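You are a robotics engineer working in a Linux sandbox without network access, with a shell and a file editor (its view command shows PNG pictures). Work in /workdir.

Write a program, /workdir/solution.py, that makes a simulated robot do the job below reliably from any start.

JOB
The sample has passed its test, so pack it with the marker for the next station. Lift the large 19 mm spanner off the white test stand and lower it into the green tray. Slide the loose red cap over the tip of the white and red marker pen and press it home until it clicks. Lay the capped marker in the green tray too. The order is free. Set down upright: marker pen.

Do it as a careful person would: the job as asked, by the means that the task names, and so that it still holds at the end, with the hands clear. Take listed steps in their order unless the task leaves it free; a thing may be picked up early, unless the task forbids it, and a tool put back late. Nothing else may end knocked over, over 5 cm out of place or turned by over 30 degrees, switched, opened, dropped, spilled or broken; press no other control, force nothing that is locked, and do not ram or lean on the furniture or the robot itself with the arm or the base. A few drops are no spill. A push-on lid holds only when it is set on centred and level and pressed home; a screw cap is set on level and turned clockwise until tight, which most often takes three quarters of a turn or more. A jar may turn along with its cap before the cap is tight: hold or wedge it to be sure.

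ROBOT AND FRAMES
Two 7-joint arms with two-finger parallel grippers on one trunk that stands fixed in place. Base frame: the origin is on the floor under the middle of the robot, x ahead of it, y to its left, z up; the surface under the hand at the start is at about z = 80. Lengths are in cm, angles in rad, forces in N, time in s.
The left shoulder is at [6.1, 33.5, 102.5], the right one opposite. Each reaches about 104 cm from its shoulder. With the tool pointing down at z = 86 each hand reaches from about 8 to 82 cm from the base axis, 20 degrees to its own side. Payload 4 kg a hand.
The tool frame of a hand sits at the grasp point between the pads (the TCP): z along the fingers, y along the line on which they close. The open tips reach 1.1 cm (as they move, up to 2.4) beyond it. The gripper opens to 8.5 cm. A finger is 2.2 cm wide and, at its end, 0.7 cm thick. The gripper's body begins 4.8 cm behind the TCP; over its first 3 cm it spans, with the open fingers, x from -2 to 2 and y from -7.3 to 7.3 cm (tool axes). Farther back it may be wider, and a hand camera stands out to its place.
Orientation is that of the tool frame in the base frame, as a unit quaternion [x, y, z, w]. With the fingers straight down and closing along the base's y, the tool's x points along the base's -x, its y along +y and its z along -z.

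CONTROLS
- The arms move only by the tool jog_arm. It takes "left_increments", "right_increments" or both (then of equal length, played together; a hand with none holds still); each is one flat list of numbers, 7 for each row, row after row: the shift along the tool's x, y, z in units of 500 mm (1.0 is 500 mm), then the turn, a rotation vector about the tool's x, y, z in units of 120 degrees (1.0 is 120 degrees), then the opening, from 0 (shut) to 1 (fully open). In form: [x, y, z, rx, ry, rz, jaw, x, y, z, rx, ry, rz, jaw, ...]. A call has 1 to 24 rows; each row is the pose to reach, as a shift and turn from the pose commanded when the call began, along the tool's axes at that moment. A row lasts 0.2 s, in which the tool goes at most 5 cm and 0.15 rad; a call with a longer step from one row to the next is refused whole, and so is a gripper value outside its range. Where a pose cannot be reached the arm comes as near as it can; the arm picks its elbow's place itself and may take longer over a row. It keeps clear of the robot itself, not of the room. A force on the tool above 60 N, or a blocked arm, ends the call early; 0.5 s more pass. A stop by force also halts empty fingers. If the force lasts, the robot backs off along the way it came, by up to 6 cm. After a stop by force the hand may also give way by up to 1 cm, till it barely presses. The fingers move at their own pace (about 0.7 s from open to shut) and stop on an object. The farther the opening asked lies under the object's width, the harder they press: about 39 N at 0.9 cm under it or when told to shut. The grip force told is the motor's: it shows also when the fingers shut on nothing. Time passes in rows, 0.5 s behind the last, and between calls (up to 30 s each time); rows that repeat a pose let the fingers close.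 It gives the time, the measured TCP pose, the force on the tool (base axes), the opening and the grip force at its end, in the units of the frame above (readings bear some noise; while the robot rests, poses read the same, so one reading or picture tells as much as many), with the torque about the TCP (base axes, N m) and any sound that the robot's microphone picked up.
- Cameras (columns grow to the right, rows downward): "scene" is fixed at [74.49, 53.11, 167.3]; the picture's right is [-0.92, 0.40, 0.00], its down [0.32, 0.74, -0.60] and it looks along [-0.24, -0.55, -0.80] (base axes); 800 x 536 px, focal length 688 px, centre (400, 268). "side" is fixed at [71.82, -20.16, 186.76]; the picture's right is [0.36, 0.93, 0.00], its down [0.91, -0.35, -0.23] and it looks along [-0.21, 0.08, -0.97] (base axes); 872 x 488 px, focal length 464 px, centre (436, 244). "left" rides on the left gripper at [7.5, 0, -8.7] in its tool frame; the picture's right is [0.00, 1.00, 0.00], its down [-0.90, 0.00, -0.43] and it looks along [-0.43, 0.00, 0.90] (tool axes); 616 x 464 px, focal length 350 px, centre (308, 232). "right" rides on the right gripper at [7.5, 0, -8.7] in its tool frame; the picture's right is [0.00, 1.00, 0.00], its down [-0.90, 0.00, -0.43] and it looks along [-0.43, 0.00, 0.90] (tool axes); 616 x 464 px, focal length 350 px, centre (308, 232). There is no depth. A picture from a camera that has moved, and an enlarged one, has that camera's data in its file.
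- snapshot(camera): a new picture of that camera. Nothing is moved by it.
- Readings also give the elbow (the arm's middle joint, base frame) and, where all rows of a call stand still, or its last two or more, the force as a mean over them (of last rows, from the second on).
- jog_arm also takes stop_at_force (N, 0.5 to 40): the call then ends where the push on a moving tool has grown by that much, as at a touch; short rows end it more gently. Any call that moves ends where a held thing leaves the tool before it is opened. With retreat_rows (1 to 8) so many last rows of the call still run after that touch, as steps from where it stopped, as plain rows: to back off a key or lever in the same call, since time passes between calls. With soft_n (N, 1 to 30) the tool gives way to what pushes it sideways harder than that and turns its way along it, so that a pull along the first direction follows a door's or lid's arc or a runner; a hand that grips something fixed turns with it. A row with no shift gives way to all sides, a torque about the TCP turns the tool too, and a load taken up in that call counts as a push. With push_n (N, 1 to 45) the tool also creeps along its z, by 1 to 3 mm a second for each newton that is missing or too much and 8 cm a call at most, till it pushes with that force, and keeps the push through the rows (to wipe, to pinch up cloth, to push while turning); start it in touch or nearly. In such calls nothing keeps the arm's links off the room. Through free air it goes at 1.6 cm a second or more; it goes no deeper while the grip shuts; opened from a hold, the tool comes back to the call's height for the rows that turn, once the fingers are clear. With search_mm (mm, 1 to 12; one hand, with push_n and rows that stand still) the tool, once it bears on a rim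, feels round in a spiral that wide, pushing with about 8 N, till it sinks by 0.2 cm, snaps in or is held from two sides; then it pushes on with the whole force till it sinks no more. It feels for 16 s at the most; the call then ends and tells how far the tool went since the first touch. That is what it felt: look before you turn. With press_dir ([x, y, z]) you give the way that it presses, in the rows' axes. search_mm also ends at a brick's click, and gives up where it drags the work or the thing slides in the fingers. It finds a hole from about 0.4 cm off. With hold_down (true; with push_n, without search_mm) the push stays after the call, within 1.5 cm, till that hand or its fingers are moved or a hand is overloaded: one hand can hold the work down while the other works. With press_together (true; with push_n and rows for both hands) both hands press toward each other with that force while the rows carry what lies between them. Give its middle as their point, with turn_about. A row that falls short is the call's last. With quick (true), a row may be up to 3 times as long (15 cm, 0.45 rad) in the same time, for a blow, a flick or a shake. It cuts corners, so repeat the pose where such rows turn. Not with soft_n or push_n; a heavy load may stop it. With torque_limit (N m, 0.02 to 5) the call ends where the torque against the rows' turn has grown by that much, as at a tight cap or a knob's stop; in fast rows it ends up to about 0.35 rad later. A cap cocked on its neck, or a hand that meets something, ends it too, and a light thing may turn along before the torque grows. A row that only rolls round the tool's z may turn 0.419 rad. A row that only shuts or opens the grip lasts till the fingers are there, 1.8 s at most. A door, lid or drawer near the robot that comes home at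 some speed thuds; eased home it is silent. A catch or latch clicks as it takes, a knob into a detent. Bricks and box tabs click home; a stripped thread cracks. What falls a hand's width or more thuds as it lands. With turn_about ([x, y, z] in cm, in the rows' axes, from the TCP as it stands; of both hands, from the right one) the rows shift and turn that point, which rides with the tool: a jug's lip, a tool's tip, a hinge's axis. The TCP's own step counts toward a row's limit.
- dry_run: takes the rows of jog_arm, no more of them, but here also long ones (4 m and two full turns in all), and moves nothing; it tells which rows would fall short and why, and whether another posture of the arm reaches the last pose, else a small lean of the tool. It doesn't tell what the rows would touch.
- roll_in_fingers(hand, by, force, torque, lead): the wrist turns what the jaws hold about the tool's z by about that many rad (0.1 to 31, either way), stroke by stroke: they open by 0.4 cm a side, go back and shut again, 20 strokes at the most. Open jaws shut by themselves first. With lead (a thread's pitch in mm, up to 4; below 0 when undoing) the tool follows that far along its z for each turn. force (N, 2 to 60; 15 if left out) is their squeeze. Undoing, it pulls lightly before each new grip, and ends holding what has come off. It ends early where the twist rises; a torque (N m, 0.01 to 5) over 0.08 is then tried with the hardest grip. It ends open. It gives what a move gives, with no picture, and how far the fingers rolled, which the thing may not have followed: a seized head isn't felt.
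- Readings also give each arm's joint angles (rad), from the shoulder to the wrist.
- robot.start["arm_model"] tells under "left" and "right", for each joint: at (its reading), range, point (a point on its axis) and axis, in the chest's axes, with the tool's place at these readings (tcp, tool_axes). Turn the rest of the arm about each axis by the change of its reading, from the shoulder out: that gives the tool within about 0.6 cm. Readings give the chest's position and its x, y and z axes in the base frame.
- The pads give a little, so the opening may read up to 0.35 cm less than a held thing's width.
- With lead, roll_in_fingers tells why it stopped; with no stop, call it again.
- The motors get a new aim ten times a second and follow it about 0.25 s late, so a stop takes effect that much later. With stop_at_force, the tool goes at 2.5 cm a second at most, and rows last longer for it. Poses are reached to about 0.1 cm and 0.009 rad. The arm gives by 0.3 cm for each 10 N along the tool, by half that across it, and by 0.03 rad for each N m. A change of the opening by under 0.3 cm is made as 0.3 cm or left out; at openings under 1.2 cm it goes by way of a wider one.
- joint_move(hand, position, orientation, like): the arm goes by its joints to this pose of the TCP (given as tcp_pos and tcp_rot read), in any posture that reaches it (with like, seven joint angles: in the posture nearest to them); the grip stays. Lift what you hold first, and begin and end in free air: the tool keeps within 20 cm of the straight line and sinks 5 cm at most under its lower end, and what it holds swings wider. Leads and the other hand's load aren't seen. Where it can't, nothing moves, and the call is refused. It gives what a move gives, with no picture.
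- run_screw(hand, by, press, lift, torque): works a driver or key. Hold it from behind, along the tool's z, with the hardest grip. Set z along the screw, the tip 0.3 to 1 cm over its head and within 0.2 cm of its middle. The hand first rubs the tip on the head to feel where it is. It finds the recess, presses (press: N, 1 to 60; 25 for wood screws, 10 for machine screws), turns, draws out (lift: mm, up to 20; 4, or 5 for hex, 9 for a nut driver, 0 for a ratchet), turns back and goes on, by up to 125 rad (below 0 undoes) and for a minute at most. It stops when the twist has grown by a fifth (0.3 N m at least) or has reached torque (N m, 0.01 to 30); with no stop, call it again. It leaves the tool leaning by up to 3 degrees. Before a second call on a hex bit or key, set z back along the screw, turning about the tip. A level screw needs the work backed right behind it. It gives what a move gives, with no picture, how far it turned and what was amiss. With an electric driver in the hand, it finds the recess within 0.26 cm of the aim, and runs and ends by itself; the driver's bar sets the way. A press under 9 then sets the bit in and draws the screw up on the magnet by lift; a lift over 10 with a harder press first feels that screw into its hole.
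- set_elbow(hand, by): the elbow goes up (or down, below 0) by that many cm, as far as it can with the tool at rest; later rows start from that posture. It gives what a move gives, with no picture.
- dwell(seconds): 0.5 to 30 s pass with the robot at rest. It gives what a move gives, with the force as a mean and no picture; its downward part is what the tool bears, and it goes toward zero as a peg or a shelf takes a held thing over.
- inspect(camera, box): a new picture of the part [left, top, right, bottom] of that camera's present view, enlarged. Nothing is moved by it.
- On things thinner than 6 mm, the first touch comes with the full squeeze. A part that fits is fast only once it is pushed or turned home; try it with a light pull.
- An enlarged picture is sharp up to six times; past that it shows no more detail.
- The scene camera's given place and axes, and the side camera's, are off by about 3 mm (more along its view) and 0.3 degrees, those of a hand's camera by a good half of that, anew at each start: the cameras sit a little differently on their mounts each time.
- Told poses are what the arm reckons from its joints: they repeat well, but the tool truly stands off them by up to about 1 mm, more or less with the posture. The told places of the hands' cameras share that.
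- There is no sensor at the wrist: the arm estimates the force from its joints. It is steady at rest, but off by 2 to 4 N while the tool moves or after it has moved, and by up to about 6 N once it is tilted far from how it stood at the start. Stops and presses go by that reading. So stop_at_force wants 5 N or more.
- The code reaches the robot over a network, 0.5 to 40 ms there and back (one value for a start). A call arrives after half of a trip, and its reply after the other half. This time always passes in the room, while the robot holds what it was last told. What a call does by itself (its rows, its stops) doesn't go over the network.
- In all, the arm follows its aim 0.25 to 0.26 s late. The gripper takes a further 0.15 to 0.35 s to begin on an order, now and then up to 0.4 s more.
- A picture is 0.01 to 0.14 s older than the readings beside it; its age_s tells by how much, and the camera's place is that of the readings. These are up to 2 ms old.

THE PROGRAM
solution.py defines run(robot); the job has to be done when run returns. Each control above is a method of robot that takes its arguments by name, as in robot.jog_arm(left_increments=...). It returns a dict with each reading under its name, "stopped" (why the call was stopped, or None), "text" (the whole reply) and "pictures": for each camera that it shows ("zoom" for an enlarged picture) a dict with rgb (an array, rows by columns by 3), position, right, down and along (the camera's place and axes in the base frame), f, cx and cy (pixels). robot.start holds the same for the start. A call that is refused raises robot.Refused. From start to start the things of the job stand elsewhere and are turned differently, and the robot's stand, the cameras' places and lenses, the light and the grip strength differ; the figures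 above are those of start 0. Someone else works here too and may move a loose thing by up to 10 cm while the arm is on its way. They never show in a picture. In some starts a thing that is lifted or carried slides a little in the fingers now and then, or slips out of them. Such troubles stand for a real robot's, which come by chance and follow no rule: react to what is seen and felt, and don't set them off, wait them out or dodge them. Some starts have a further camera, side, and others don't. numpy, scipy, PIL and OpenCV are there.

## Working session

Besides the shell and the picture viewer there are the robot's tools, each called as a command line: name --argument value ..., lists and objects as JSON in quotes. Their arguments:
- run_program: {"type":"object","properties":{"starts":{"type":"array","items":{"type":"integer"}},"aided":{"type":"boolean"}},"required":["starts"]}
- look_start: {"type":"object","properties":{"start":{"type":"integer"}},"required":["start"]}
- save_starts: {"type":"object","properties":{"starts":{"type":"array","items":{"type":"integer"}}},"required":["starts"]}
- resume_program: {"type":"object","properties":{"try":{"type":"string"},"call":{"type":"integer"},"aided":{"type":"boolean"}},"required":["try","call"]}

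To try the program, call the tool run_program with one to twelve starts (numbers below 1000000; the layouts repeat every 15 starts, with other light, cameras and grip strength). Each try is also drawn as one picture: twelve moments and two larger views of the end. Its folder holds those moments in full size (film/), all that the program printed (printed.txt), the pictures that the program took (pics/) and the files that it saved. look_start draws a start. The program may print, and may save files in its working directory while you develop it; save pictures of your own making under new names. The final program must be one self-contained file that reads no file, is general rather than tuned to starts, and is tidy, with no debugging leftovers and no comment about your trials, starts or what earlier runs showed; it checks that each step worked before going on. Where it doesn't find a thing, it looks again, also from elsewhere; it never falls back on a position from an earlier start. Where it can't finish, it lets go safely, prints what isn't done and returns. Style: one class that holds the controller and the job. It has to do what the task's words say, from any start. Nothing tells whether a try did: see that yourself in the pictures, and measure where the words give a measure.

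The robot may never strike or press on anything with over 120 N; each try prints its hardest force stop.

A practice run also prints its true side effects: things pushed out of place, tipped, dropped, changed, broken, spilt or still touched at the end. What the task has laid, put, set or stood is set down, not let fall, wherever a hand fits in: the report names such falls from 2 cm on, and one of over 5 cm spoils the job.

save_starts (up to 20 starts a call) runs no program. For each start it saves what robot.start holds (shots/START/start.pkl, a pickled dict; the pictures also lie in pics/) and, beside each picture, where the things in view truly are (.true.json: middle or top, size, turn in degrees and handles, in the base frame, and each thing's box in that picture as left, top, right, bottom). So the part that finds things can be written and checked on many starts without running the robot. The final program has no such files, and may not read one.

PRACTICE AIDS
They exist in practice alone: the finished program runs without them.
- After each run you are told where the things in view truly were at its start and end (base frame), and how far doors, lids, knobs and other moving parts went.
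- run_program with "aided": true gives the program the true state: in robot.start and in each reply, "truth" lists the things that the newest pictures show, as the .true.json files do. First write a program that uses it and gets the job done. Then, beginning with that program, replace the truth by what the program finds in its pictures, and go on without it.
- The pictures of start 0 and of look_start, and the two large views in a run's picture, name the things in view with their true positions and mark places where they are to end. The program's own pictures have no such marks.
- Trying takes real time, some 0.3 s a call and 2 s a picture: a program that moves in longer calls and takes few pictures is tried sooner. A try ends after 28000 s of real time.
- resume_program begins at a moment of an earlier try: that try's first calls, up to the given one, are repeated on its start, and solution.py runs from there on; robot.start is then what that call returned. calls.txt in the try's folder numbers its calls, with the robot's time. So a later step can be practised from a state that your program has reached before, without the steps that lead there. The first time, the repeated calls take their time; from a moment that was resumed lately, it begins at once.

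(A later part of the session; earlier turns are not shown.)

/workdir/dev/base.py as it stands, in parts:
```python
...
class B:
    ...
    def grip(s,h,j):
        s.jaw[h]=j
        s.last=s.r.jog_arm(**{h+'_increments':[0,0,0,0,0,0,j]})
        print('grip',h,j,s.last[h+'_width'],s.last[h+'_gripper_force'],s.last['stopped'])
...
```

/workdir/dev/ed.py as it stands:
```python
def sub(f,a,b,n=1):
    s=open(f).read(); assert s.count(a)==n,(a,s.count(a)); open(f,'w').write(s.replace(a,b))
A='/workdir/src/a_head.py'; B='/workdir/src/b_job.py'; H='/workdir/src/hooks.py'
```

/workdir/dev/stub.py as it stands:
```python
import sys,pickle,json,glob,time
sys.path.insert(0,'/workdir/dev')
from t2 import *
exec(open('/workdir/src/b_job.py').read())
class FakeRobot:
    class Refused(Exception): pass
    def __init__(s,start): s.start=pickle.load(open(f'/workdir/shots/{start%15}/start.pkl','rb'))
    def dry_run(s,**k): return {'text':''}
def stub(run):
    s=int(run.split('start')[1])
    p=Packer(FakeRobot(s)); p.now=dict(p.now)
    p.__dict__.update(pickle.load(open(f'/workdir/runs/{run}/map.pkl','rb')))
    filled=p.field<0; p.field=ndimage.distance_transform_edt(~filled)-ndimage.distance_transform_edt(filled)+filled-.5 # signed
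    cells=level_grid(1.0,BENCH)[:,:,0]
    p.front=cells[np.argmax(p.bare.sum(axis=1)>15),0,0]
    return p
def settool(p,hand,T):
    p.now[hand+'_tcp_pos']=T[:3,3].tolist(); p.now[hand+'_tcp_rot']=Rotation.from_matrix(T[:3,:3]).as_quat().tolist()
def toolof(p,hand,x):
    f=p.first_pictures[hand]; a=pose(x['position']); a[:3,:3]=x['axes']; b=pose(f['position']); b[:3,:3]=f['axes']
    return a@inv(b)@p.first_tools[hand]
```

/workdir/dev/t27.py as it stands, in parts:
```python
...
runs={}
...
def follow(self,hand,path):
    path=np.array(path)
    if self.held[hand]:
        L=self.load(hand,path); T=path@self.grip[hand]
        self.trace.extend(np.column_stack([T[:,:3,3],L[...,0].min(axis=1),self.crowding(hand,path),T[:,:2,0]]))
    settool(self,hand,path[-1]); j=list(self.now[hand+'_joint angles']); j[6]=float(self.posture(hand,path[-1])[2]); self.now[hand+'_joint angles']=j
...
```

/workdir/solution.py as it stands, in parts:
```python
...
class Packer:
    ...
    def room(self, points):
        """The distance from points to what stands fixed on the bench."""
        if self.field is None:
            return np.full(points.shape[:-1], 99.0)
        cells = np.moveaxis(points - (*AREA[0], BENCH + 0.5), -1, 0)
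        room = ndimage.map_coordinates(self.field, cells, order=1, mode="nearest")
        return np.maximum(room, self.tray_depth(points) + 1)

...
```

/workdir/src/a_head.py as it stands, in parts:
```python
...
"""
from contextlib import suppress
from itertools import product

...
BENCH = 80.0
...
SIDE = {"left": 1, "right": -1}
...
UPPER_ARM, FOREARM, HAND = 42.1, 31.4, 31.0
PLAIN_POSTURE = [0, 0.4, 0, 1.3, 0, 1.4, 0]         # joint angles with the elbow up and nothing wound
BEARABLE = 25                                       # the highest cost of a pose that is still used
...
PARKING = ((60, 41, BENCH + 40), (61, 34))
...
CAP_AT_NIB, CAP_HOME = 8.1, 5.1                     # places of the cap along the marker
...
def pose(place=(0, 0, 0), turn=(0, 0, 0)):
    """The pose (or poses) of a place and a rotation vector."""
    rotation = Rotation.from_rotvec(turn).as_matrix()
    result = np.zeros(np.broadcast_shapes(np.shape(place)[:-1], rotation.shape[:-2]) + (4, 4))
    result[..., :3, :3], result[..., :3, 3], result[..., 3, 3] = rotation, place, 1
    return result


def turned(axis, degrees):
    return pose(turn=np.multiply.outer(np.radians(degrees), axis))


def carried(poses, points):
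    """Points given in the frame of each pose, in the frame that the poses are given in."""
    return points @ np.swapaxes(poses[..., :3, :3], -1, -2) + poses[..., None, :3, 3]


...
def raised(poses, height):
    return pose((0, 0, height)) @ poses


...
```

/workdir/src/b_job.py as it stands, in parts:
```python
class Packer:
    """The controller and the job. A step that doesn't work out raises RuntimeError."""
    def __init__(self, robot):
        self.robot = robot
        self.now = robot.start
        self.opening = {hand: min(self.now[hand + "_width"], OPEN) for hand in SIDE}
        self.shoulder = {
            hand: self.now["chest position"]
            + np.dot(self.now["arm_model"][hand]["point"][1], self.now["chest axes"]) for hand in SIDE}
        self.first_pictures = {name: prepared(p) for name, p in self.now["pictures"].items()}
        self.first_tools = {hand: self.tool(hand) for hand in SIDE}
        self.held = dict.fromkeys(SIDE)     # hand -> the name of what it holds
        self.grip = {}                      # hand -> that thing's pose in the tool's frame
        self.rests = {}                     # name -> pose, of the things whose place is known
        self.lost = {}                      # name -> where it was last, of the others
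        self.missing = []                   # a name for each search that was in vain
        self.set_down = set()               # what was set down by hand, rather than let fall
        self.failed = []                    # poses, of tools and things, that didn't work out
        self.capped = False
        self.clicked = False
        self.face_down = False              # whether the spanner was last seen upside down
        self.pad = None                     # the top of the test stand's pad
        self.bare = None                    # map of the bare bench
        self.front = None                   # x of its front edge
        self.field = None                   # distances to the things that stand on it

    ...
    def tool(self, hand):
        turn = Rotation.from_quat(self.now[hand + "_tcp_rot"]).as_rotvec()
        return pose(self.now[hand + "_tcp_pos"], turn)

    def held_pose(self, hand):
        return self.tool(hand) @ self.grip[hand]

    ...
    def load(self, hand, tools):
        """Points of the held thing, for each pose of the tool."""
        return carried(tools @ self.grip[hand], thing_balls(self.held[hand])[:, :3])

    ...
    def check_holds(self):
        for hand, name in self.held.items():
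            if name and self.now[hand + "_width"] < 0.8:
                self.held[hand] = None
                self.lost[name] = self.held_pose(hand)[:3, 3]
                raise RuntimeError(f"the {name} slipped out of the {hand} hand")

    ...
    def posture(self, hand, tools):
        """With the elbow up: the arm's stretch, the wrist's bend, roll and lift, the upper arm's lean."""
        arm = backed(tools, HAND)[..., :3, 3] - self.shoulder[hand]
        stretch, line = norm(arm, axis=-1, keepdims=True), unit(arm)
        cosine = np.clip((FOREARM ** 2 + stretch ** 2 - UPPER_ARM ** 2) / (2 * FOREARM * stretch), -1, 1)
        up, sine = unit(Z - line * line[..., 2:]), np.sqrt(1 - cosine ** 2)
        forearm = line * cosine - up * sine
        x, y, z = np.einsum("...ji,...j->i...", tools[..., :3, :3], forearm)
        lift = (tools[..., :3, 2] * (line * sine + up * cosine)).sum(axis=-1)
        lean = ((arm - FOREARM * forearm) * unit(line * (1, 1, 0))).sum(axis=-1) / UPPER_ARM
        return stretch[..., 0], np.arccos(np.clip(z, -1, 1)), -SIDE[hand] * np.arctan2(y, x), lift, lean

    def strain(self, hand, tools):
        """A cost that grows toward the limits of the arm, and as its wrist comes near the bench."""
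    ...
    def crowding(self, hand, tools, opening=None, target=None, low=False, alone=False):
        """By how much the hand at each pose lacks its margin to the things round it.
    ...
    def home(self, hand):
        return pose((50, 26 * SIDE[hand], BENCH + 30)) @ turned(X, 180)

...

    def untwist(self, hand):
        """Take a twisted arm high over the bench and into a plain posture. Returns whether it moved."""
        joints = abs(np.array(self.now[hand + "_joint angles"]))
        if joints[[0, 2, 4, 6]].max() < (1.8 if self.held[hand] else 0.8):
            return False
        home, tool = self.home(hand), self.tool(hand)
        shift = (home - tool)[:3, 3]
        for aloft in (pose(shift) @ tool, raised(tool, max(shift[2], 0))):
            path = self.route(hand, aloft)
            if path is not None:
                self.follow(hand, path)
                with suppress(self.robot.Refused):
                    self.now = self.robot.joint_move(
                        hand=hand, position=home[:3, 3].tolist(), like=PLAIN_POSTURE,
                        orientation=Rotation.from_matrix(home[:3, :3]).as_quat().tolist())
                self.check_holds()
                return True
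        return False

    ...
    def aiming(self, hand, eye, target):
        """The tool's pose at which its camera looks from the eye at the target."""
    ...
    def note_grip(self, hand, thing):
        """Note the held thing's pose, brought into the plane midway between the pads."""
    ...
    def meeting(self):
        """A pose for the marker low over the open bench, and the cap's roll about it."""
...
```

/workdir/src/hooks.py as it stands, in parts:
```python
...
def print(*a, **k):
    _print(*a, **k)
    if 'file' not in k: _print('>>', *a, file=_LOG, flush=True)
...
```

```bash
cd /workdir/dev; cat > t30.py <<'E'
# meetings for several grips
from t27 import *
def G(x,z,h,e): return pose((x,0,z))@turned(Z,h)@turned(Y,-e)
for lay in (3,13,10):
  p=stub(runs[lay])
  for n in ('cap','marker'): p.rests.pop(n,None)
  for L,R in (((.2,2,180,-75),(.3,1.7,0,5)),((-.29,1.91,0,10),(.48,2.04,0,12)),((.55,2.76,180,-15),(.45,1.9,0,10)),((.3,1.9,180,0),(1,1.9,180,-5)),((.5,2.5,180,-35),(.3,1.7,0,5))):
    for h,n,g in (('left','cap',L),('right','marker',R)):
        p.held[h]=n; p.opening[h]=0; p.now[h+'_width']=1.8; p.note_grip(h,p.tool(h)@G(*g))
    m,roll=p.meeting(); tl=m@roll@pose((CAP_HOME,0,0))@inv(p.grip['left']); tr=m@inv(p.grip['right'])
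    print(lay,L[2:],R[2:],'h%3.0f e%2.0f roll %3.0f'%(np.degrees(np.arctan2(m[1,0],m[0,0])),np.degrees(np.arcsin(m[2,0])),np.degrees(np.arctan2(roll[2,1],roll[1,1]))),*[f"| {h[0]} z {np.round(t[:3,2],1)} bend %.2f roll %.1f lift %.2f strain %.1f"%(*p.posture(h,t)[1:4],p.strain(h,t)) for h,t in (('left',tl),('right',tr))])
E
python3 t30.py; python3 - <<'E'
from ed import *
sub(B,'''        lift = (tools[..., :3, 2] * (line * sine + up * cosine)).sum(axis=-1)
''','''        lift = (tools[..., :3, 2] * (line * sine + up * cosine)).sum(axis=-1) / np.hypot(np.hypot(x, y), 0.1)
''')
E
echo; python3 t30.py; python3 -c "
import pickle; s=pickle.load(open('../shots/3/start.pkl','rb')); print({k:v for k,v in s['arm_model']['left'].items() if k!='range'}, s['left_tcp_pos'], s['left_joint angles'])"
```

```text
3 (180, -75) (0, 5) h 90 e20 roll  90 | l z [-0.3 -0.9 -0.4] bend 1.45 roll 1.0 lift -0.43 strain 0.0 | r z [ 0.3  0.4 -0.9] bend 0.45 roll 1.8 lift -0.33 strain 0.0
3 (0, 10) (0, 12) h 60 e20 roll -90 | l z [ 0.9 -0.1 -0.4] bend 0.98 roll 2.3 lift 0.50 strain 1.3 | r z [-0.2  0.7 -0.7] bend 1.19 roll 1.5 lift -0.64 strain 0.0
3 (180, -15) (0, 10) h 60 e20 roll -90 | l z [ 0.6 -0.3 -0.7] bend 0.23 roll -1.6 lift 0.22 strain 1.1 | r z [-0.4  0.7 -0.6] bend 1.48 roll 1.2 lift -0.64 strain 0.0
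3 (180, 0) (180, -5) h 60 e20 roll -90 | l z [ 0.7 -0.1 -0.7] bend 0.48 roll -0.5 lift 0.23 strain 0.0 | r z [-0.5  0.5 -0.7] bend 1.77 roll -2.1 lift -0.78 strain 0.4
3 (180, -35) (0, 5) h 60 e20 roll -90 | l z [ 0.4 -0.7 -0.6] bend 0.71 roll -2.1 lift 0.25 strain 0.1 | r z [-0.2  0.6 -0.8] bend 1.23 roll 1.2 lift -0.72 strain 0.0
13 (180, -75) (0, 5) h 90 e20 roll  90 | l z [-0.3 -0.9 -0.4] bend 1.50 roll 0.8 lift -0.44 strain 0.0 | r z [ 0.3  0.4 -0.9] bend 0.52 roll 1.7 lift -0.40 strain 0.0
13 (0, 10) (0, 12) h 60 e20 roll -90 | l z [ 0.9 -0.1 -0.4] bend 0.92 roll 2.3 lift 0.51 strain 1.4 | r z [-0.2  0.7 -0.7] bend 1.27 roll 1.4 lift -0.68 strain 0.0
13 (180, -15) (0, 10) h 60 e20 roll -90 | l z [ 0.7 -0.5 -0.5] bend 0.52 roll -1.6 lift 0.45 strain 0.6 | r z [-0.2  0.6 -0.7] bend 1.40 roll 1.2 lift -0.73 strain 0.0
13 (180, 0) (180, -5) h 60 e20 roll -90 | l z [ 0.8 -0.3 -0.5] bend 0.67 roll -0.9 lift 0.50 strain 1.0 | r z [-0.3  0.4 -0.8] bend 1.64 roll -2.1 lift -0.87 strain 0.2
13 (180, -35) (0, 5) h 60 e20 roll -90 | l z [ 0.4 -0.7 -0.6] bend 0.69 roll -2.2 lift 0.17 strain 0.2 | r z [-0.2  0.6 -0.8] bend 1.32 roll 1.2 lift -0.75 strain 0.0
10 (180, -75) (0, 5) h105 e35 roll  90 | l z [-0.  -0.8 -0.6] bend 0.99 roll 0.6 lift -0.20 strain 0.0 | r z [-0.2  0.6 -0.8] bend 1.16 roll 2.2 lift -0.67 strain 0.2
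10 (0, 10) (0, 12) h 60 e20 roll -90 | l z [ 0.9 -0.1 -0.4] bend 1.01 roll 2.3 lift 0.38 strain 0.4 | r z [-0.2  0.7 -0.7] bend 1.15 roll 1.6 lift -0.63 strain 0.0
10 (180, -15) (0, 10) h 75 e20 roll -90 | l z [ 0.8 -0.3 -0.5] bend 0.67 roll -0.9 lift 0.37 strain 0.1 | r z [-0.4  0.6 -0.7] bend 1.47 roll 1.6 lift -0.82 strain 0.0
10 (180, 0) (180, -5) h 60 e20 roll -90 | l z [ 0.8 -0.3 -0.5] bend 0.81 roll -0.7 lift 0.37 strain 0.1 | r z [-0.3  0.4 -0.8] bend 1.35 roll -1.8 lift -0.87 strain 0.0
10 (180, -35) (0, 5) h 60 e20 roll -90 | l z [ 0.4 -0.7 -0.6] bend 0.56 roll -2.0 lift 0.35 strain 0.1 | r z [-0.2  0.6 -0.8] bend 1.28 roll 1.4 lift -0.77 strain 0.0

3 (180, -75) (0, 5) h 90 e20 roll  90 | l z [-0.3 -0.9 -0.4] bend 1.45 roll 1.0 lift -0.43 strain 0.0 | r z [ 0.3  0.4 -0.9] bend 0.45 roll 1.8 lift -0.73 strain 0.0
3 (0, 10) (0, 12) h 75 e20 roll -90 | l z [ 1.  -0.  -0.2] bend 1.31 roll 2.1 lift 0.44 strain 0.8 | r z [-0.1  0.6 -0.8] bend 1.08 roll 1.6 lift -0.75 strain 0.0
3 (180, -15) (0, 10) h 60 e20 roll -75 | l z [ 0.4 -0.2 -0.9] bend 0.33 roll 1.5 lift -0.93 strain 0.2 | r z [-0.4  0.7 -0.6] bend 1.51 roll 1.3 lift -0.67 strain 0.0
3 (180, 0) (180, -5) h 60 e20 roll -90 | l z [ 0.7 -0.1 -0.7] bend 0.48 roll -0.2 lift 0.19 strain 0.0 | r z [-0.5  0.5 -0.7] bend 1.81 roll -2.1 lift -0.81 strain 0.3
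3 (180, -35) (0, 5) h 60 e20 roll -90 | l z [ 0.4 -0.7 -0.6] bend 0.71 roll -2.1 lift 0.38 strain 0.3 | r z [-0.2  0.6 -0.8] bend 1.23 roll 1.2 lift -0.76 strain 0.0
13 (180, -75) (0, 5) h 90 e20 roll  90 | l z [-0.3 -0.9 -0.4] bend 1.50 roll 0.8 lift -0.44 strain 0.0 | r z [ 0.3  0.4 -0.9] bend 0.52 roll 1.7 lift -0.79 strain 0.0
13 (0, 10) (0, 12) h 60 e20 roll -90 | l z [ 0.9 -0.1 -0.4] bend 0.84 roll 2.4 lift 0.58 strain 2.4 | r z [-0.2  0.7 -0.7] bend 1.35 roll 1.3 lift -0.72 strain 0.0
13 (180, -15) (0, 10) h 60 e20 roll -75 | l z [ 0.4 -0.2 -0.9] bend 0.39 roll 1.6 lift -0.96 strain 0.1 | r z [-0.4  0.7 -0.6] bend 1.61 roll 1.2 lift -0.67 strain 0.0
13 (180, 0) (180, -5) h 60 e20 roll -75 | l z [ 0.7 -0.1 -0.7] bend 0.44 roll -0.2 lift 0.25 strain 0.0 | r z [-0.3  0.4 -0.8] bend 1.54 roll -2.1 lift -0.87 strain 0.1
13 (180, -35) (0, 5) h 60 e20 roll -90 | l z [ 0.4 -0.7 -0.6] bend 0.69 roll -2.2 lift 0.27 strain 0.2 | r z [-0.2  0.6 -0.8] bend 1.32 roll 1.2 lift -0.77 strain 0.0
10 (180, -75) (0, 5) h105 e35 roll  90 | l z [-0.  -0.8 -0.6] bend 0.99 roll 0.6 lift -0.24 strain 0.0 | r z [-0.2  0.6 -0.8] bend 1.16 roll 2.2 lift -0.73 strain 0.2
10 (0, 10) (0, 12) h 60 e20 roll -90 | l z [ 0.9 -0.1 -0.4] bend 0.95 roll 2.5 lift 0.39 strain 0.8 | r z [-0.2  0.7 -0.7] bend 1.24 roll 1.6 lift -0.72 strain 0.0
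10 (180, -15) (0, 10) h 60 e20 roll -75 | l z [ 0.4 -0.2 -0.9] bend 0.42 roll 1.1 lift -0.88 strain 0.0 | r z [-0.4  0.7 -0.6] bend 1.48 roll 1.5 lift -0.72 strain 0.0
10 (180, 0) (180, -5) h 60 e20 roll -90 | l z [ 0.7 -0.1 -0.7] bend 0.58 roll -0.3 lift 0.13 strain 0.0 | r z [-0.5  0.5 -0.7] bend 1.64 roll -1.9 lift -0.83 strain 0.0
10 (180, -35) (0, 5) h 60 e20 roll -75 | l z [ 0.2 -0.5 -0.9] bend 0.49 roll 2.3 lift -0.78 strain 0.2 | r z [-0.4  0.6 -0.6] bend 1.52 roll 1.4 lift -0.76 strain 0.0
{'at': [-0.15115, 0.25517, -0.68522, 1.55177, 0.16266, 1.39225, 2.59496], 'point': [[6.0, 33.0, -12.84], [5.92, 33.53, 0.0], [11.07, 34.96, 20.36], [16.01, 35.21, 40.81], [33.22, 24.0, 37.23], [42.12, 18.56, 35.35], [42.11, 18.53, 18.61]], 'axis': [[0.0, 0.0, -1.0], [-0.1506, 0.9886, 0.0], [0.2496, 0.038, 0.9676], [0.4888, 0.8576, -0.1598], [0.8405, -0.512, -0.177], [0.5202, 0.8541, -0.0004], [0.0003, -0.0007, -1.0]], 'slides': [False, False, False, False, False, False, False], 'tcp': [42.12, 18.52, 4.4], 'tool_axes': [[-1.0, 0.0004, -0.0003], [0.0004, 1.0, -0.0007], [0.0003, -0.0007, -1.0]]} [42.13, 18.5, 106.9] [-0.152, 0.255, -0.686, 1.552, 0.162, 1.393, 2.595]
```

```bash
cd /workdir/dev; python3 - <<'E'
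from ed import *
sub(A,"PLAIN_POSTURE = [0, 0.4, 0, 1.3, 0, 1.4, 0]         #","PLAIN_POSTURE = [0, 0.3, 0, 1.3, 0, 1.54, 0]        #")
sub(B,'''        self.shoulder = {
            hand: self.now["chest position"]
            + np.dot(self.now["arm_model"][hand]["point"][1], self.now["chest axes"]) for hand in SIDE}
''','''        self.chest = pose(self.now["chest position"])
        self.chest[:3, :3] = np.transpose(self.now["chest axes"])
        self.arms = self.now["arm_model"]
        self.shoulder = {hand: carried(self.chest, np.array(self.arms[hand]["point"]))[1] for hand in SIDE}
''')
sub(B,'''    def held_pose(self, hand):
''','''    def tool_at(self, hand, joints):
        """The tool's pose at these joint angles."""
        arm, change = self.arms[hand], self.chest
        for angle, point, axis in zip(np.subtract(joints, arm["at"]), arm["point"], arm["axis"]):
            change = change @ pose(point, np.multiply(angle, axis)) @ inv(pose(point))
        return change @ inv(self.chest) @ self.first_tools[hand]

    def held_pose(self, hand):
''')
sub(B,'''    def untwist(self, hand):
''','''    def take_posture(self, hand, joints):
        """Move by the joints, if there is room and a way. Returns whether there was."""
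        goal = self.tool_at(hand, joints)
        if self.crowding(hand, raised(goal, -5)[None])[0] > 0:
            return False
        try:
            self.now = self.robot.joint_move(
                hand=hand, position=goal[:3, 3].tolist(), like=list(map(float, joints)),
                orientation=Rotation.from_matrix(goal[:3, :3]).as_quat().tolist())
        except self.robot.Refused:
            return False
        self.check_holds()
        return True

    def untwist(self, hand):
''')
sub(B,'''        home, tool = self.home(hand), self.tool(hand)
        shift = (home - tool)[:3, 3]
''','''        tool = self.tool(hand)
        shift = (self.home(hand) - tool)[:3, 3]
''')
sub(B,'''                with suppress(self.robot.Refused):
                    self.now = self.robot.joint_move(
                        hand=hand, position=home[:3, 3].tolist(), like=PLAIN_POSTURE,
                        orientation=Rotation.from_matrix(home[:3, :3]).as_quat().tolist())
                self.check_holds()
                return True
''','''                if not self.take_posture(hand, PLAIN_POSTURE):
                    for joints in np.linspace(self.now[hand + "_joint angles"], PLAIN_POSTURE, 6)[1:]:
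                        self.take_posture(hand, joints)
                return True
''')
sub(A,"from contextlib import suppress\n","")
E
grep -n suppress ../src/a_head.py ../src/b_job.py; cat build.sh; cat > unwind_test.py <<'E'

import pickle as _p
def run(robot):
    class R:
        start=_p.load(open('/workdir/shots/3/start.pkl','rb')); Refused=robot.Refused
        def __getattr__(s,n): return getattr(robot,n)
    p=Packer(R()); p.now=robot.start; p.__dict__.update(_p.load(open('/workdir/runs/050_start408/map.pkl','rb'))); p.front=45
    p.rests.pop('cap'); p.rests.pop('marker')
    if p.now['left_width']<3:
        p.held['left']='pen'; p.opening['left']=0; p.grip['left']=pose((-5.39,0,1.25))@turned(Y,-9.8)
    plain=p.take_posture
    def spy(h,j):
        r=plain(h,j); print(r,np.round(j,2),'->',np.round(p.now[h+'_joint angles'],2),p.now[h+'_tcp_pos'],np.round(p.tool_at(h,j)[:3,3]),p.now['time_s'],p.now['stopped']); return r
    p.take_posture=spy
    print(p.untwist('left'))
E
cd ..; dev/build.sh; cat dev/unwind_test.py >> solution.py
```

```text
#!/bin/sh
cd /workdir
cat src/a_head.py src/b_job.py > solution.py
[ "$1" = dev ] && cat src/hooks.py $2 >> solution.py
python3 -m py_compile solution.py && wc -l solution.py
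1501 solution.py
```

resume_program --try "runs/050_start408" --call 254 --aided true

```text
start 408: the program ran to its end; ended at 334 s after 12 calls; force stops 0; side effects: marker/cap is still touched; picture: runs/051_start408/film.png
truly, at the start (base frame, cm): spanner middle [78.2, -17.9, 85.6], turned -82.0 degrees; pass tray top [55.9, 38.4, 80.4], turned -71.0 degrees; marker pen middle [61.9, 3.1, 80.9], turned -90.0 degrees; anvil middle [57.8, -70.0, 112.9], slid to -0.0 (shut -3.0, open 3.5); handwheel middle [57.4, -70.0, 100.9], turned to -0.0 degrees (shut -1350.0, open 1560.0); pass tray middle [55.9, 38.4, 83.0], turned -71.0 degrees; stop key middle [73.7, 15.0, 87.9], slid to -0.0 (shut 0.0, open 0.2); list key middle [73.5, 11.3, 87.9], slid to -0.0 (shut 0.0, open 0.2); save key middle [73.4, 15.0, 85.7], slid to -0.0 (shut 0.0, open 0.2); start key middle [73.3, 13.1, 85.7], slid to -0.0 (shut 0.0, open 0.2); mode key middle [73.3, 11.3, 85.7], slid to -0.0 (shut 0.0, open 0.2); end point knob middle [72.5, 8.1, 86.3], turned to 0.0 degrees (shut -60.0, open 60.0); marker cap middle [55.9, -7.0, 82.2], turned -90.0 degrees; left tilt foot middle [73.4, 25.5, 81.9], turned to -0.0 degrees (shut 0.0, open 95.0); load lever middle [61.6, -83.9, 94.2], turned to -0.0 degrees (shut 0.0, open 60.0); waste beaker middle [63.5, -39.6, 83.1], turned -140.0 degrees
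truly, at the end (base frame, cm): spanner middle [78.2, -17.9, 85.6], turned -82.0 degrees; pass tray top [55.9, 38.4, 80.4], turned -71.0 degrees; marker pen middle [44.3, 32.9, 109.8], turned 69.0 degrees; marker cap middle [49.4, 32.8, 109.0], turned 107.0 degrees; bottle cap middle [64.7, -28.0, 88.8], turned -98.0 degrees; bottle cap middle [65.2, -23.0, 88.8], turned -123.0 degrees; waste beaker middle [63.5, -39.6, 83.1], turned -140.0 degrees; water beaker middle [64.0, -33.4, 83.1], turned -138.0 degrees; chrome electrolyte bottle middle [64.7, -28.0, 84.7], turned -98.0 degrees; pass tray middle [55.9, 38.4, 83.0], turned -71.0 degrees; anvil middle [57.8, -70.0, 112.9], slid to -0.0 (shut -3.0, open 3.5); nickel electrolyte bottle middle [65.2, -23.0, 84.7], turned -123.0 degrees; handwheel middle [57.4, -70.0, 100.9], turned to -0.0 degrees (shut -1350.0, open 1560.0); test cell middle [81.3, -20.4, 97.1], slid to -0.2 (shut -0.2, open 0.4); test head middle [87.0, -18.7, 101.9], slid to 9.0 (shut 0.0, open 10.0); stop key middle [73.7, 15.0, 87.9], slid to -0.0 (shut 0.0, open 0.2)
truly, parts that move: anvil slides from -30 (shut) to 35 (open) mm: -0 at the start, -0 to -0 on the way, -0 at the end; handwheel turns from -1350 (shut) to 1560 (open) degrees: -0 at the start, -0 to -0 on the way, -0 at the end; stop key slides from 0 (shut) to 2 (open) mm: -0 at the start, -0 to -0 on the way, -0 at the end; list key slides from 0 (shut) to 2 (open) mm: -0 at the start, -0 to -0 on the way, -0 at the end; save key slides from 0 (shut) to 2 (open) mm: -0 at the start, -0 to -0 on the way, -0 at the end; start key slides from 0 (shut) to 2 (open) mm: -0 at the start, -0 to -0 on the way, -0 at the end; mode key slides from 0 (shut) to 2 (open) mm: -0 at the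 start, -0 to -0 on the way, -0 at the end; end point knob turns from -60 (shut) to 60 (open) degrees: 0 at the start, 0 to 0 on the way, 0 at the end
False [0.   0.3  0.   1.3  0.   1.54 0.  ] -> [ 1.67  1.45  2.22  1.91  1.39 -1.12  2.58] [56.15, -3.34, 110.04] [ 50.  33. 111.] 320.3 None
True [ 1.34  1.22  1.78  1.79  1.11 -0.58  2.06] -> [ 1.34  1.2   1.75  1.79  1.1  -0.56  2.1 ] [73.6, 11.7, 110.83] [ 74.  12. 111.] 322.8 None
True [ 1.    0.99  1.33  1.67  0.83 -0.05  1.55] -> [ 1.01  1.    1.34  1.67  0.87 -0.05  1.51] [79.14, 31.54, 108.39] [ 79.  32. 108.] 325.5 None
True [0.67 0.76 0.89 1.55 0.56 0.48 1.03] -> [0.66 0.75 0.87 1.54 0.58 0.49 1.02] [73.12, 44.94, 102.87] [ 73.  45. 103.] 328.5 None
True [0.33 0.53 0.44 1.42 0.28 1.01 0.52] -> [0.32 0.53 0.42 1.42 0.29 1.02 0.51] [62.46, 43.44, 101.37] [ 62.  43. 101.] 331.4 None
True [0.   0.3  0.   1.3  0.   1.54 0.  ] -> [0.   0.3  0.   1.3  0.   1.54 0.  ] [49.85, 32.87, 110.85] [ 50.  33. 111.] 333.9 None
True
```

```bash
cd /workdir/dev; python3 - <<'E'
from ed import *
sub(B,'''        """Move by the joints, if there is room and a way. Returns whether there was."""
        goal = self.tool_at(hand, joints)
        if self.crowding(hand, raised(goal, -5)[None])[0] > 0:
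            return False
''','''        """Move by the joints. Returns whether there was a way."""
        goal = self.tool_at(hand, joints)
''')
sub(B,'''    def untwist(self, hand):
''','''    def unwind(self, hand):
        """Go to the plain posture: at once or else in steps, with the shoulder raised until there is room."""
        if self.take_posture(hand, PLAIN_POSTURE):
            return
        for arch in (0.1, 0.3, 0.5):
            steps = np.linspace(self.now[hand + "_joint angles"], PLAIN_POSTURE, 21)
            steps[:, 1] -= arch * np.sin(np.linspace(0, np.pi, len(steps)))
            tools = np.array([self.tool_at(hand, joints) for joints in steps])
            if not self.crowding(hand, raised(tools, -7)).any():
                if all(self.take_posture(hand, joints) for joints in steps[4::4]):
                    return

    def untwist(self, hand):
''')
sub(B,'''                if not self.take_posture(hand, PLAIN_POSTURE):
                    for joints in np.linspace(self.now[hand + "_joint angles"], PLAIN_POSTURE, 6)[1:]:
                        self.take_posture(hand, joints)
''','''                self.unwind(hand)
''')
E
cd ..; dev/build.sh; cat dev/unwind_test.py >> solution.py
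```

```text
1509 solution.py
```

resume_program --try "runs/050_start408" --call 319 --aided true

```text
start 408: the program ran to its end; ended at 388 s after 3 calls; force stops 0; side effects: none; picture: runs/052_start408/film.png
truly, at the start (base frame, cm): spanner middle [78.2, -17.9, 85.6], turned -82.0 degrees; pass tray top [55.9, 38.4, 80.4], turned -71.0 degrees; marker pen middle [61.9, 3.1, 80.9], turned -90.0 degrees; anvil middle [57.8, -70.0, 112.9], slid to -0.0 (shut -3.0, open 3.5); handwheel middle [57.4, -70.0, 100.9], turned to -0.0 degrees (shut -1350.0, open 1560.0); pass tray middle [55.9, 38.4, 83.0], turned -71.0 degrees; stop key middle [73.7, 15.0, 87.9], slid to -0.0 (shut 0.0, open 0.2); list key middle [73.5, 11.3, 87.9], slid to -0.0 (shut 0.0, open 0.2); save key middle [73.4, 15.0, 85.7], slid to -0.0 (shut 0.0, open 0.2); start key middle [73.3, 13.1, 85.7], slid to -0.0 (shut 0.0, open 0.2); mode key middle [73.3, 11.3, 85.7], slid to -0.0 (shut 0.0, open 0.2); end point knob middle [72.5, 8.1, 86.3], turned to 0.0 degrees (shut -60.0, open 60.0); marker cap middle [55.9, -7.0, 82.2], turned -90.0 degrees; left tilt foot middle [73.4, 25.5, 81.9], turned to -0.0 degrees (shut 0.0, open 95.0); load lever middle [61.6, -83.9, 94.2], turned to -0.0 degrees (shut 0.0, open 60.0); waste beaker middle [63.5, -39.6, 83.1], turned -140.0 degrees
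truly, at the end (base frame, cm): spanner middle [78.2, -17.9, 85.6], turned -82.0 degrees; pass tray top [55.9, 38.4, 80.4], turned -71.0 degrees; marker pen middle [58.8, 49.4, 86.3], turned -72.0 degrees; marker cap middle [58.9, 49.5, 91.4], turned 156.0 degrees; pass tray middle [55.9, 38.4, 83.0], turned -71.0 degrees; stop key middle [73.7, 15.0, 87.9], slid to -0.0 (shut 0.0, open 0.2); end point knob middle [72.5, 8.1, 86.3], turned to 0.0 degrees (shut -60.0, open 60.0); reset button middle [72.4, 4.3, 86.0], slid to -0.0 (shut 0.0, open 0.2); balance knob middle [72.4, 1.7, 86.5], turned to 0.0 degrees (shut -120.0, open 120.0); right tilt foot middle [72.7, 0.7, 81.9], turned to -0.0 degrees (shut 0.0, open 95.0)
truly, parts that move: anvil slides from -30 (shut) to 35 (open) mm: -0 at the start, -0 to -0 on the way, -0 at the end; handwheel turns from -1350 (shut) to 1560 (open) degrees: -0 at the start, -0 to -0 on the way, -0 at the end; stop key slides from 0 (shut) to 2 (open) mm: -0 at the start, -0 to -0 on the way, -0 at the end; list key slides from 0 (shut) to 2 (open) mm: -0 at the start, -0 to -0 on the way, -0 at the end; save key slides from 0 (shut) to 2 (open) mm: -0 at the start, -0 to -0 on the way, -0 at the end; start key slides from 0 (shut) to 2 (open) mm: -0 at the start, -0 to -0 on the way, -0 at the end; mode key slides from 0 (shut) to 2 (open) mm: -0 at the start, -0 to -0 on the way, -0 at the end; end point knob turns from -60 (shut) to 60 (open) degrees: 0 at the start, 0 to 0 on the way, 0 at the end
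False [0.   0.3  0.   1.3  0.   1.54 0.  ] -> [ 0.99  1.43  1.86  0.93  2.97 -2.    1.82] [50.12, 26.08, 109.89] [ 50.  33. 111.] 387.6 None
True
```

```bash
cd /workdir/dev; cat > t31.py <<'E'
from t27 import *
p=stub('050_start408'); p.rests.pop('cap'); p.rests.pop('marker')
for h in SIDE: follow(p,h,[p.aiming(h,np.multiply(PARKING[0],(1,SIDE[h],1)),np.multiply((*PARKING[1],BENCH),(1,SIDE[h],1)))])
for q in ([0.99,1.43,1.86,0.93,2.97,-2.,1.82],[1.67,1.45,2.22,1.91,1.39,-1.12,2.58],[1.13,.68,1.72,1.43,2.5,-1.63,2.82]):
  for h in SIDE:
    qq=np.array(q)*([1]*7 if h=='left' else [-1,1,-1,1,-1,1,-1])
    for arch in (.1,.3,.5):
        steps=np.linspace(qq,PLAIN_POSTURE,21); steps[:,1]-=arch*np.sin(np.linspace(0,np.pi,21))
        t=np.array([p.tool_at(h,j) for j in steps])
        print(h[0],arch,' '.join('(%.0f %.0f %.0f)'%tuple(a) for a in t[::3,:3,3]),'crowd %.1f'%p.crowding(h,raised(t,-7)).max())
E
python3 t31.py
```

```text
l 0.1 (50 26 110) (68 29 99) (84 23 103) (93 27 120) (89 43 130) (77 53 123) (62 45 112) crowd 3.8
l 0.3 (50 26 110) (68 29 103) (84 23 114) (88 30 135) (83 46 143) (74 54 131) (61 45 115) crowd 0.0
l 0.5 (50 26 110) (68 29 107) (82 25 124) (82 34 149) (75 49 155) (69 55 140) (60 45 118) crowd 0.0
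r 0.1 (47 -41 112) (66 -38 101) (82 -44 105) (91 -39 122) (88 -22 131) (76 -13 123) (62 -21 112) crowd 18.1
r 0.3 (47 -41 112) (66 -37 105) (81 -43 115) (86 -36 136) (81 -20 144) (73 -12 132) (61 -21 115) crowd 18.1
r 0.5 (47 -41 112) (66 -37 109) (79 -41 126) (80 -32 150) (73 -16 155) (68 -10 140) (60 -21 119) crowd 18.1
l 0.1 (56 -3 110) (70 8 113) (78 22 113) (78 37 111) (73 45 107) (65 45 104) (57 39 106) crowd 0.0
l 0.3 (56 -3 110) (70 9 116) (77 24 119) (77 39 119) (72 46 116) (65 45 111) (56 39 109) crowd 0.0
l 0.5 (56 -3 110) (70 10 119) (76 27 125) (74 42 126) (69 48 124) (63 46 118) (56 39 112) crowd 0.0
r 0.1 (52 -69 112) (67 -58 115) (75 -43 116) (76 -29 113) (71 -20 109) (64 -20 105) (56 -27 106) crowd 15.4
r 0.3 (52 -69 112) (67 -57 118) (74 -41 121) (74 -27 121) (70 -19 117) (63 -20 112) (56 -27 109) crowd 15.4
r 0.5 (52 -69 112) (67 -55 121) (73 -38 127) (72 -23 128) (67 -17 124) (62 -19 118) (55 -27 112) crowd 15.4
l 0.1 (50 26 110) (67 22 115) (78 24 127) (81 35 137) (78 47 135) (70 51 124) (59 42 113) crowd 0.0
l 0.3 (50 26 110) (66 23 119) (75 28 136) (75 40 148) (71 50 146) (67 52 132) (58 42 116) crowd 0.0
l 0.5 (50 26 110) (66 25 123) (71 32 144) (67 46 157) (63 54 154) (62 53 139) (57 42 119) crowd 0.0
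r 0.1 (46 -40 112) (64 -43 116) (76 -41 128) (79 -30 138) (76 -18 136) (69 -15 124) (59 -23 113) crowd 0.0
r 0.3 (46 -40 112) (64 -42 120) (73 -38 137) (73 -26 148) (70 -15 146) (66 -14 132) (58 -23 116) crowd 0.0
r 0.5 (46 -40 112) (63 -41 124) (68 -33 145) (65 -20 157) (62 -11 154) (61 -13 139) (57 -23 119) crowd 0.0
```

```bash
cd /workdir; cat dev/unwind_test.py; cat dev/build.sh; wc -l src/*.py
```

```text
import pickle as _p
def run(robot):
    class R:
        start=_p.load(open('/workdir/shots/3/start.pkl','rb')); Refused=robot.Refused
        def __getattr__(s,n): return getattr(robot,n)
    p=Packer(R()); p.now=robot.start; p.__dict__.update(_p.load(open('/workdir/runs/050_start408/map.pkl','rb'))); p.front=45
    p.rests.pop('cap'); p.rests.pop('marker')
    if p.now['left_width']<3:
        p.held['left']='pen'; p.opening['left']=0; p.grip['left']=pose((-5.39,0,1.25))@turned(Y,-9.8)
    plain=p.take_posture
    def spy(h,j):
        r=plain(h,j); print(r,np.round(j,2),'->',np.round(p.now[h+'_joint angles'],2),p.now[h+'_tcp_pos'],np.round(p.tool_at(h,j)[:3,3]),p.now['time_s'],p.now['stopped']); return r
    p.take_posture=spy
    print(p.untwist('left'))
#!/bin/sh
cd /workdir
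cat src/a_head.py src/b_job.py > solution.py
[ "$1" = dev ] && cat src/hooks.py $2 >> solution.py
python3 -m py_compile solution.py && wc -l solution.py
  409 src/a_head.py
 1100 src/b_job.py
   74 src/hooks.py
    6 src/x_117.py
    7 src/x_cap.py
   26 src/x_drop.py
    7 src/x_flip.py
   22 src/x_resume.py
   18 src/x_t.py
 1669 total
```

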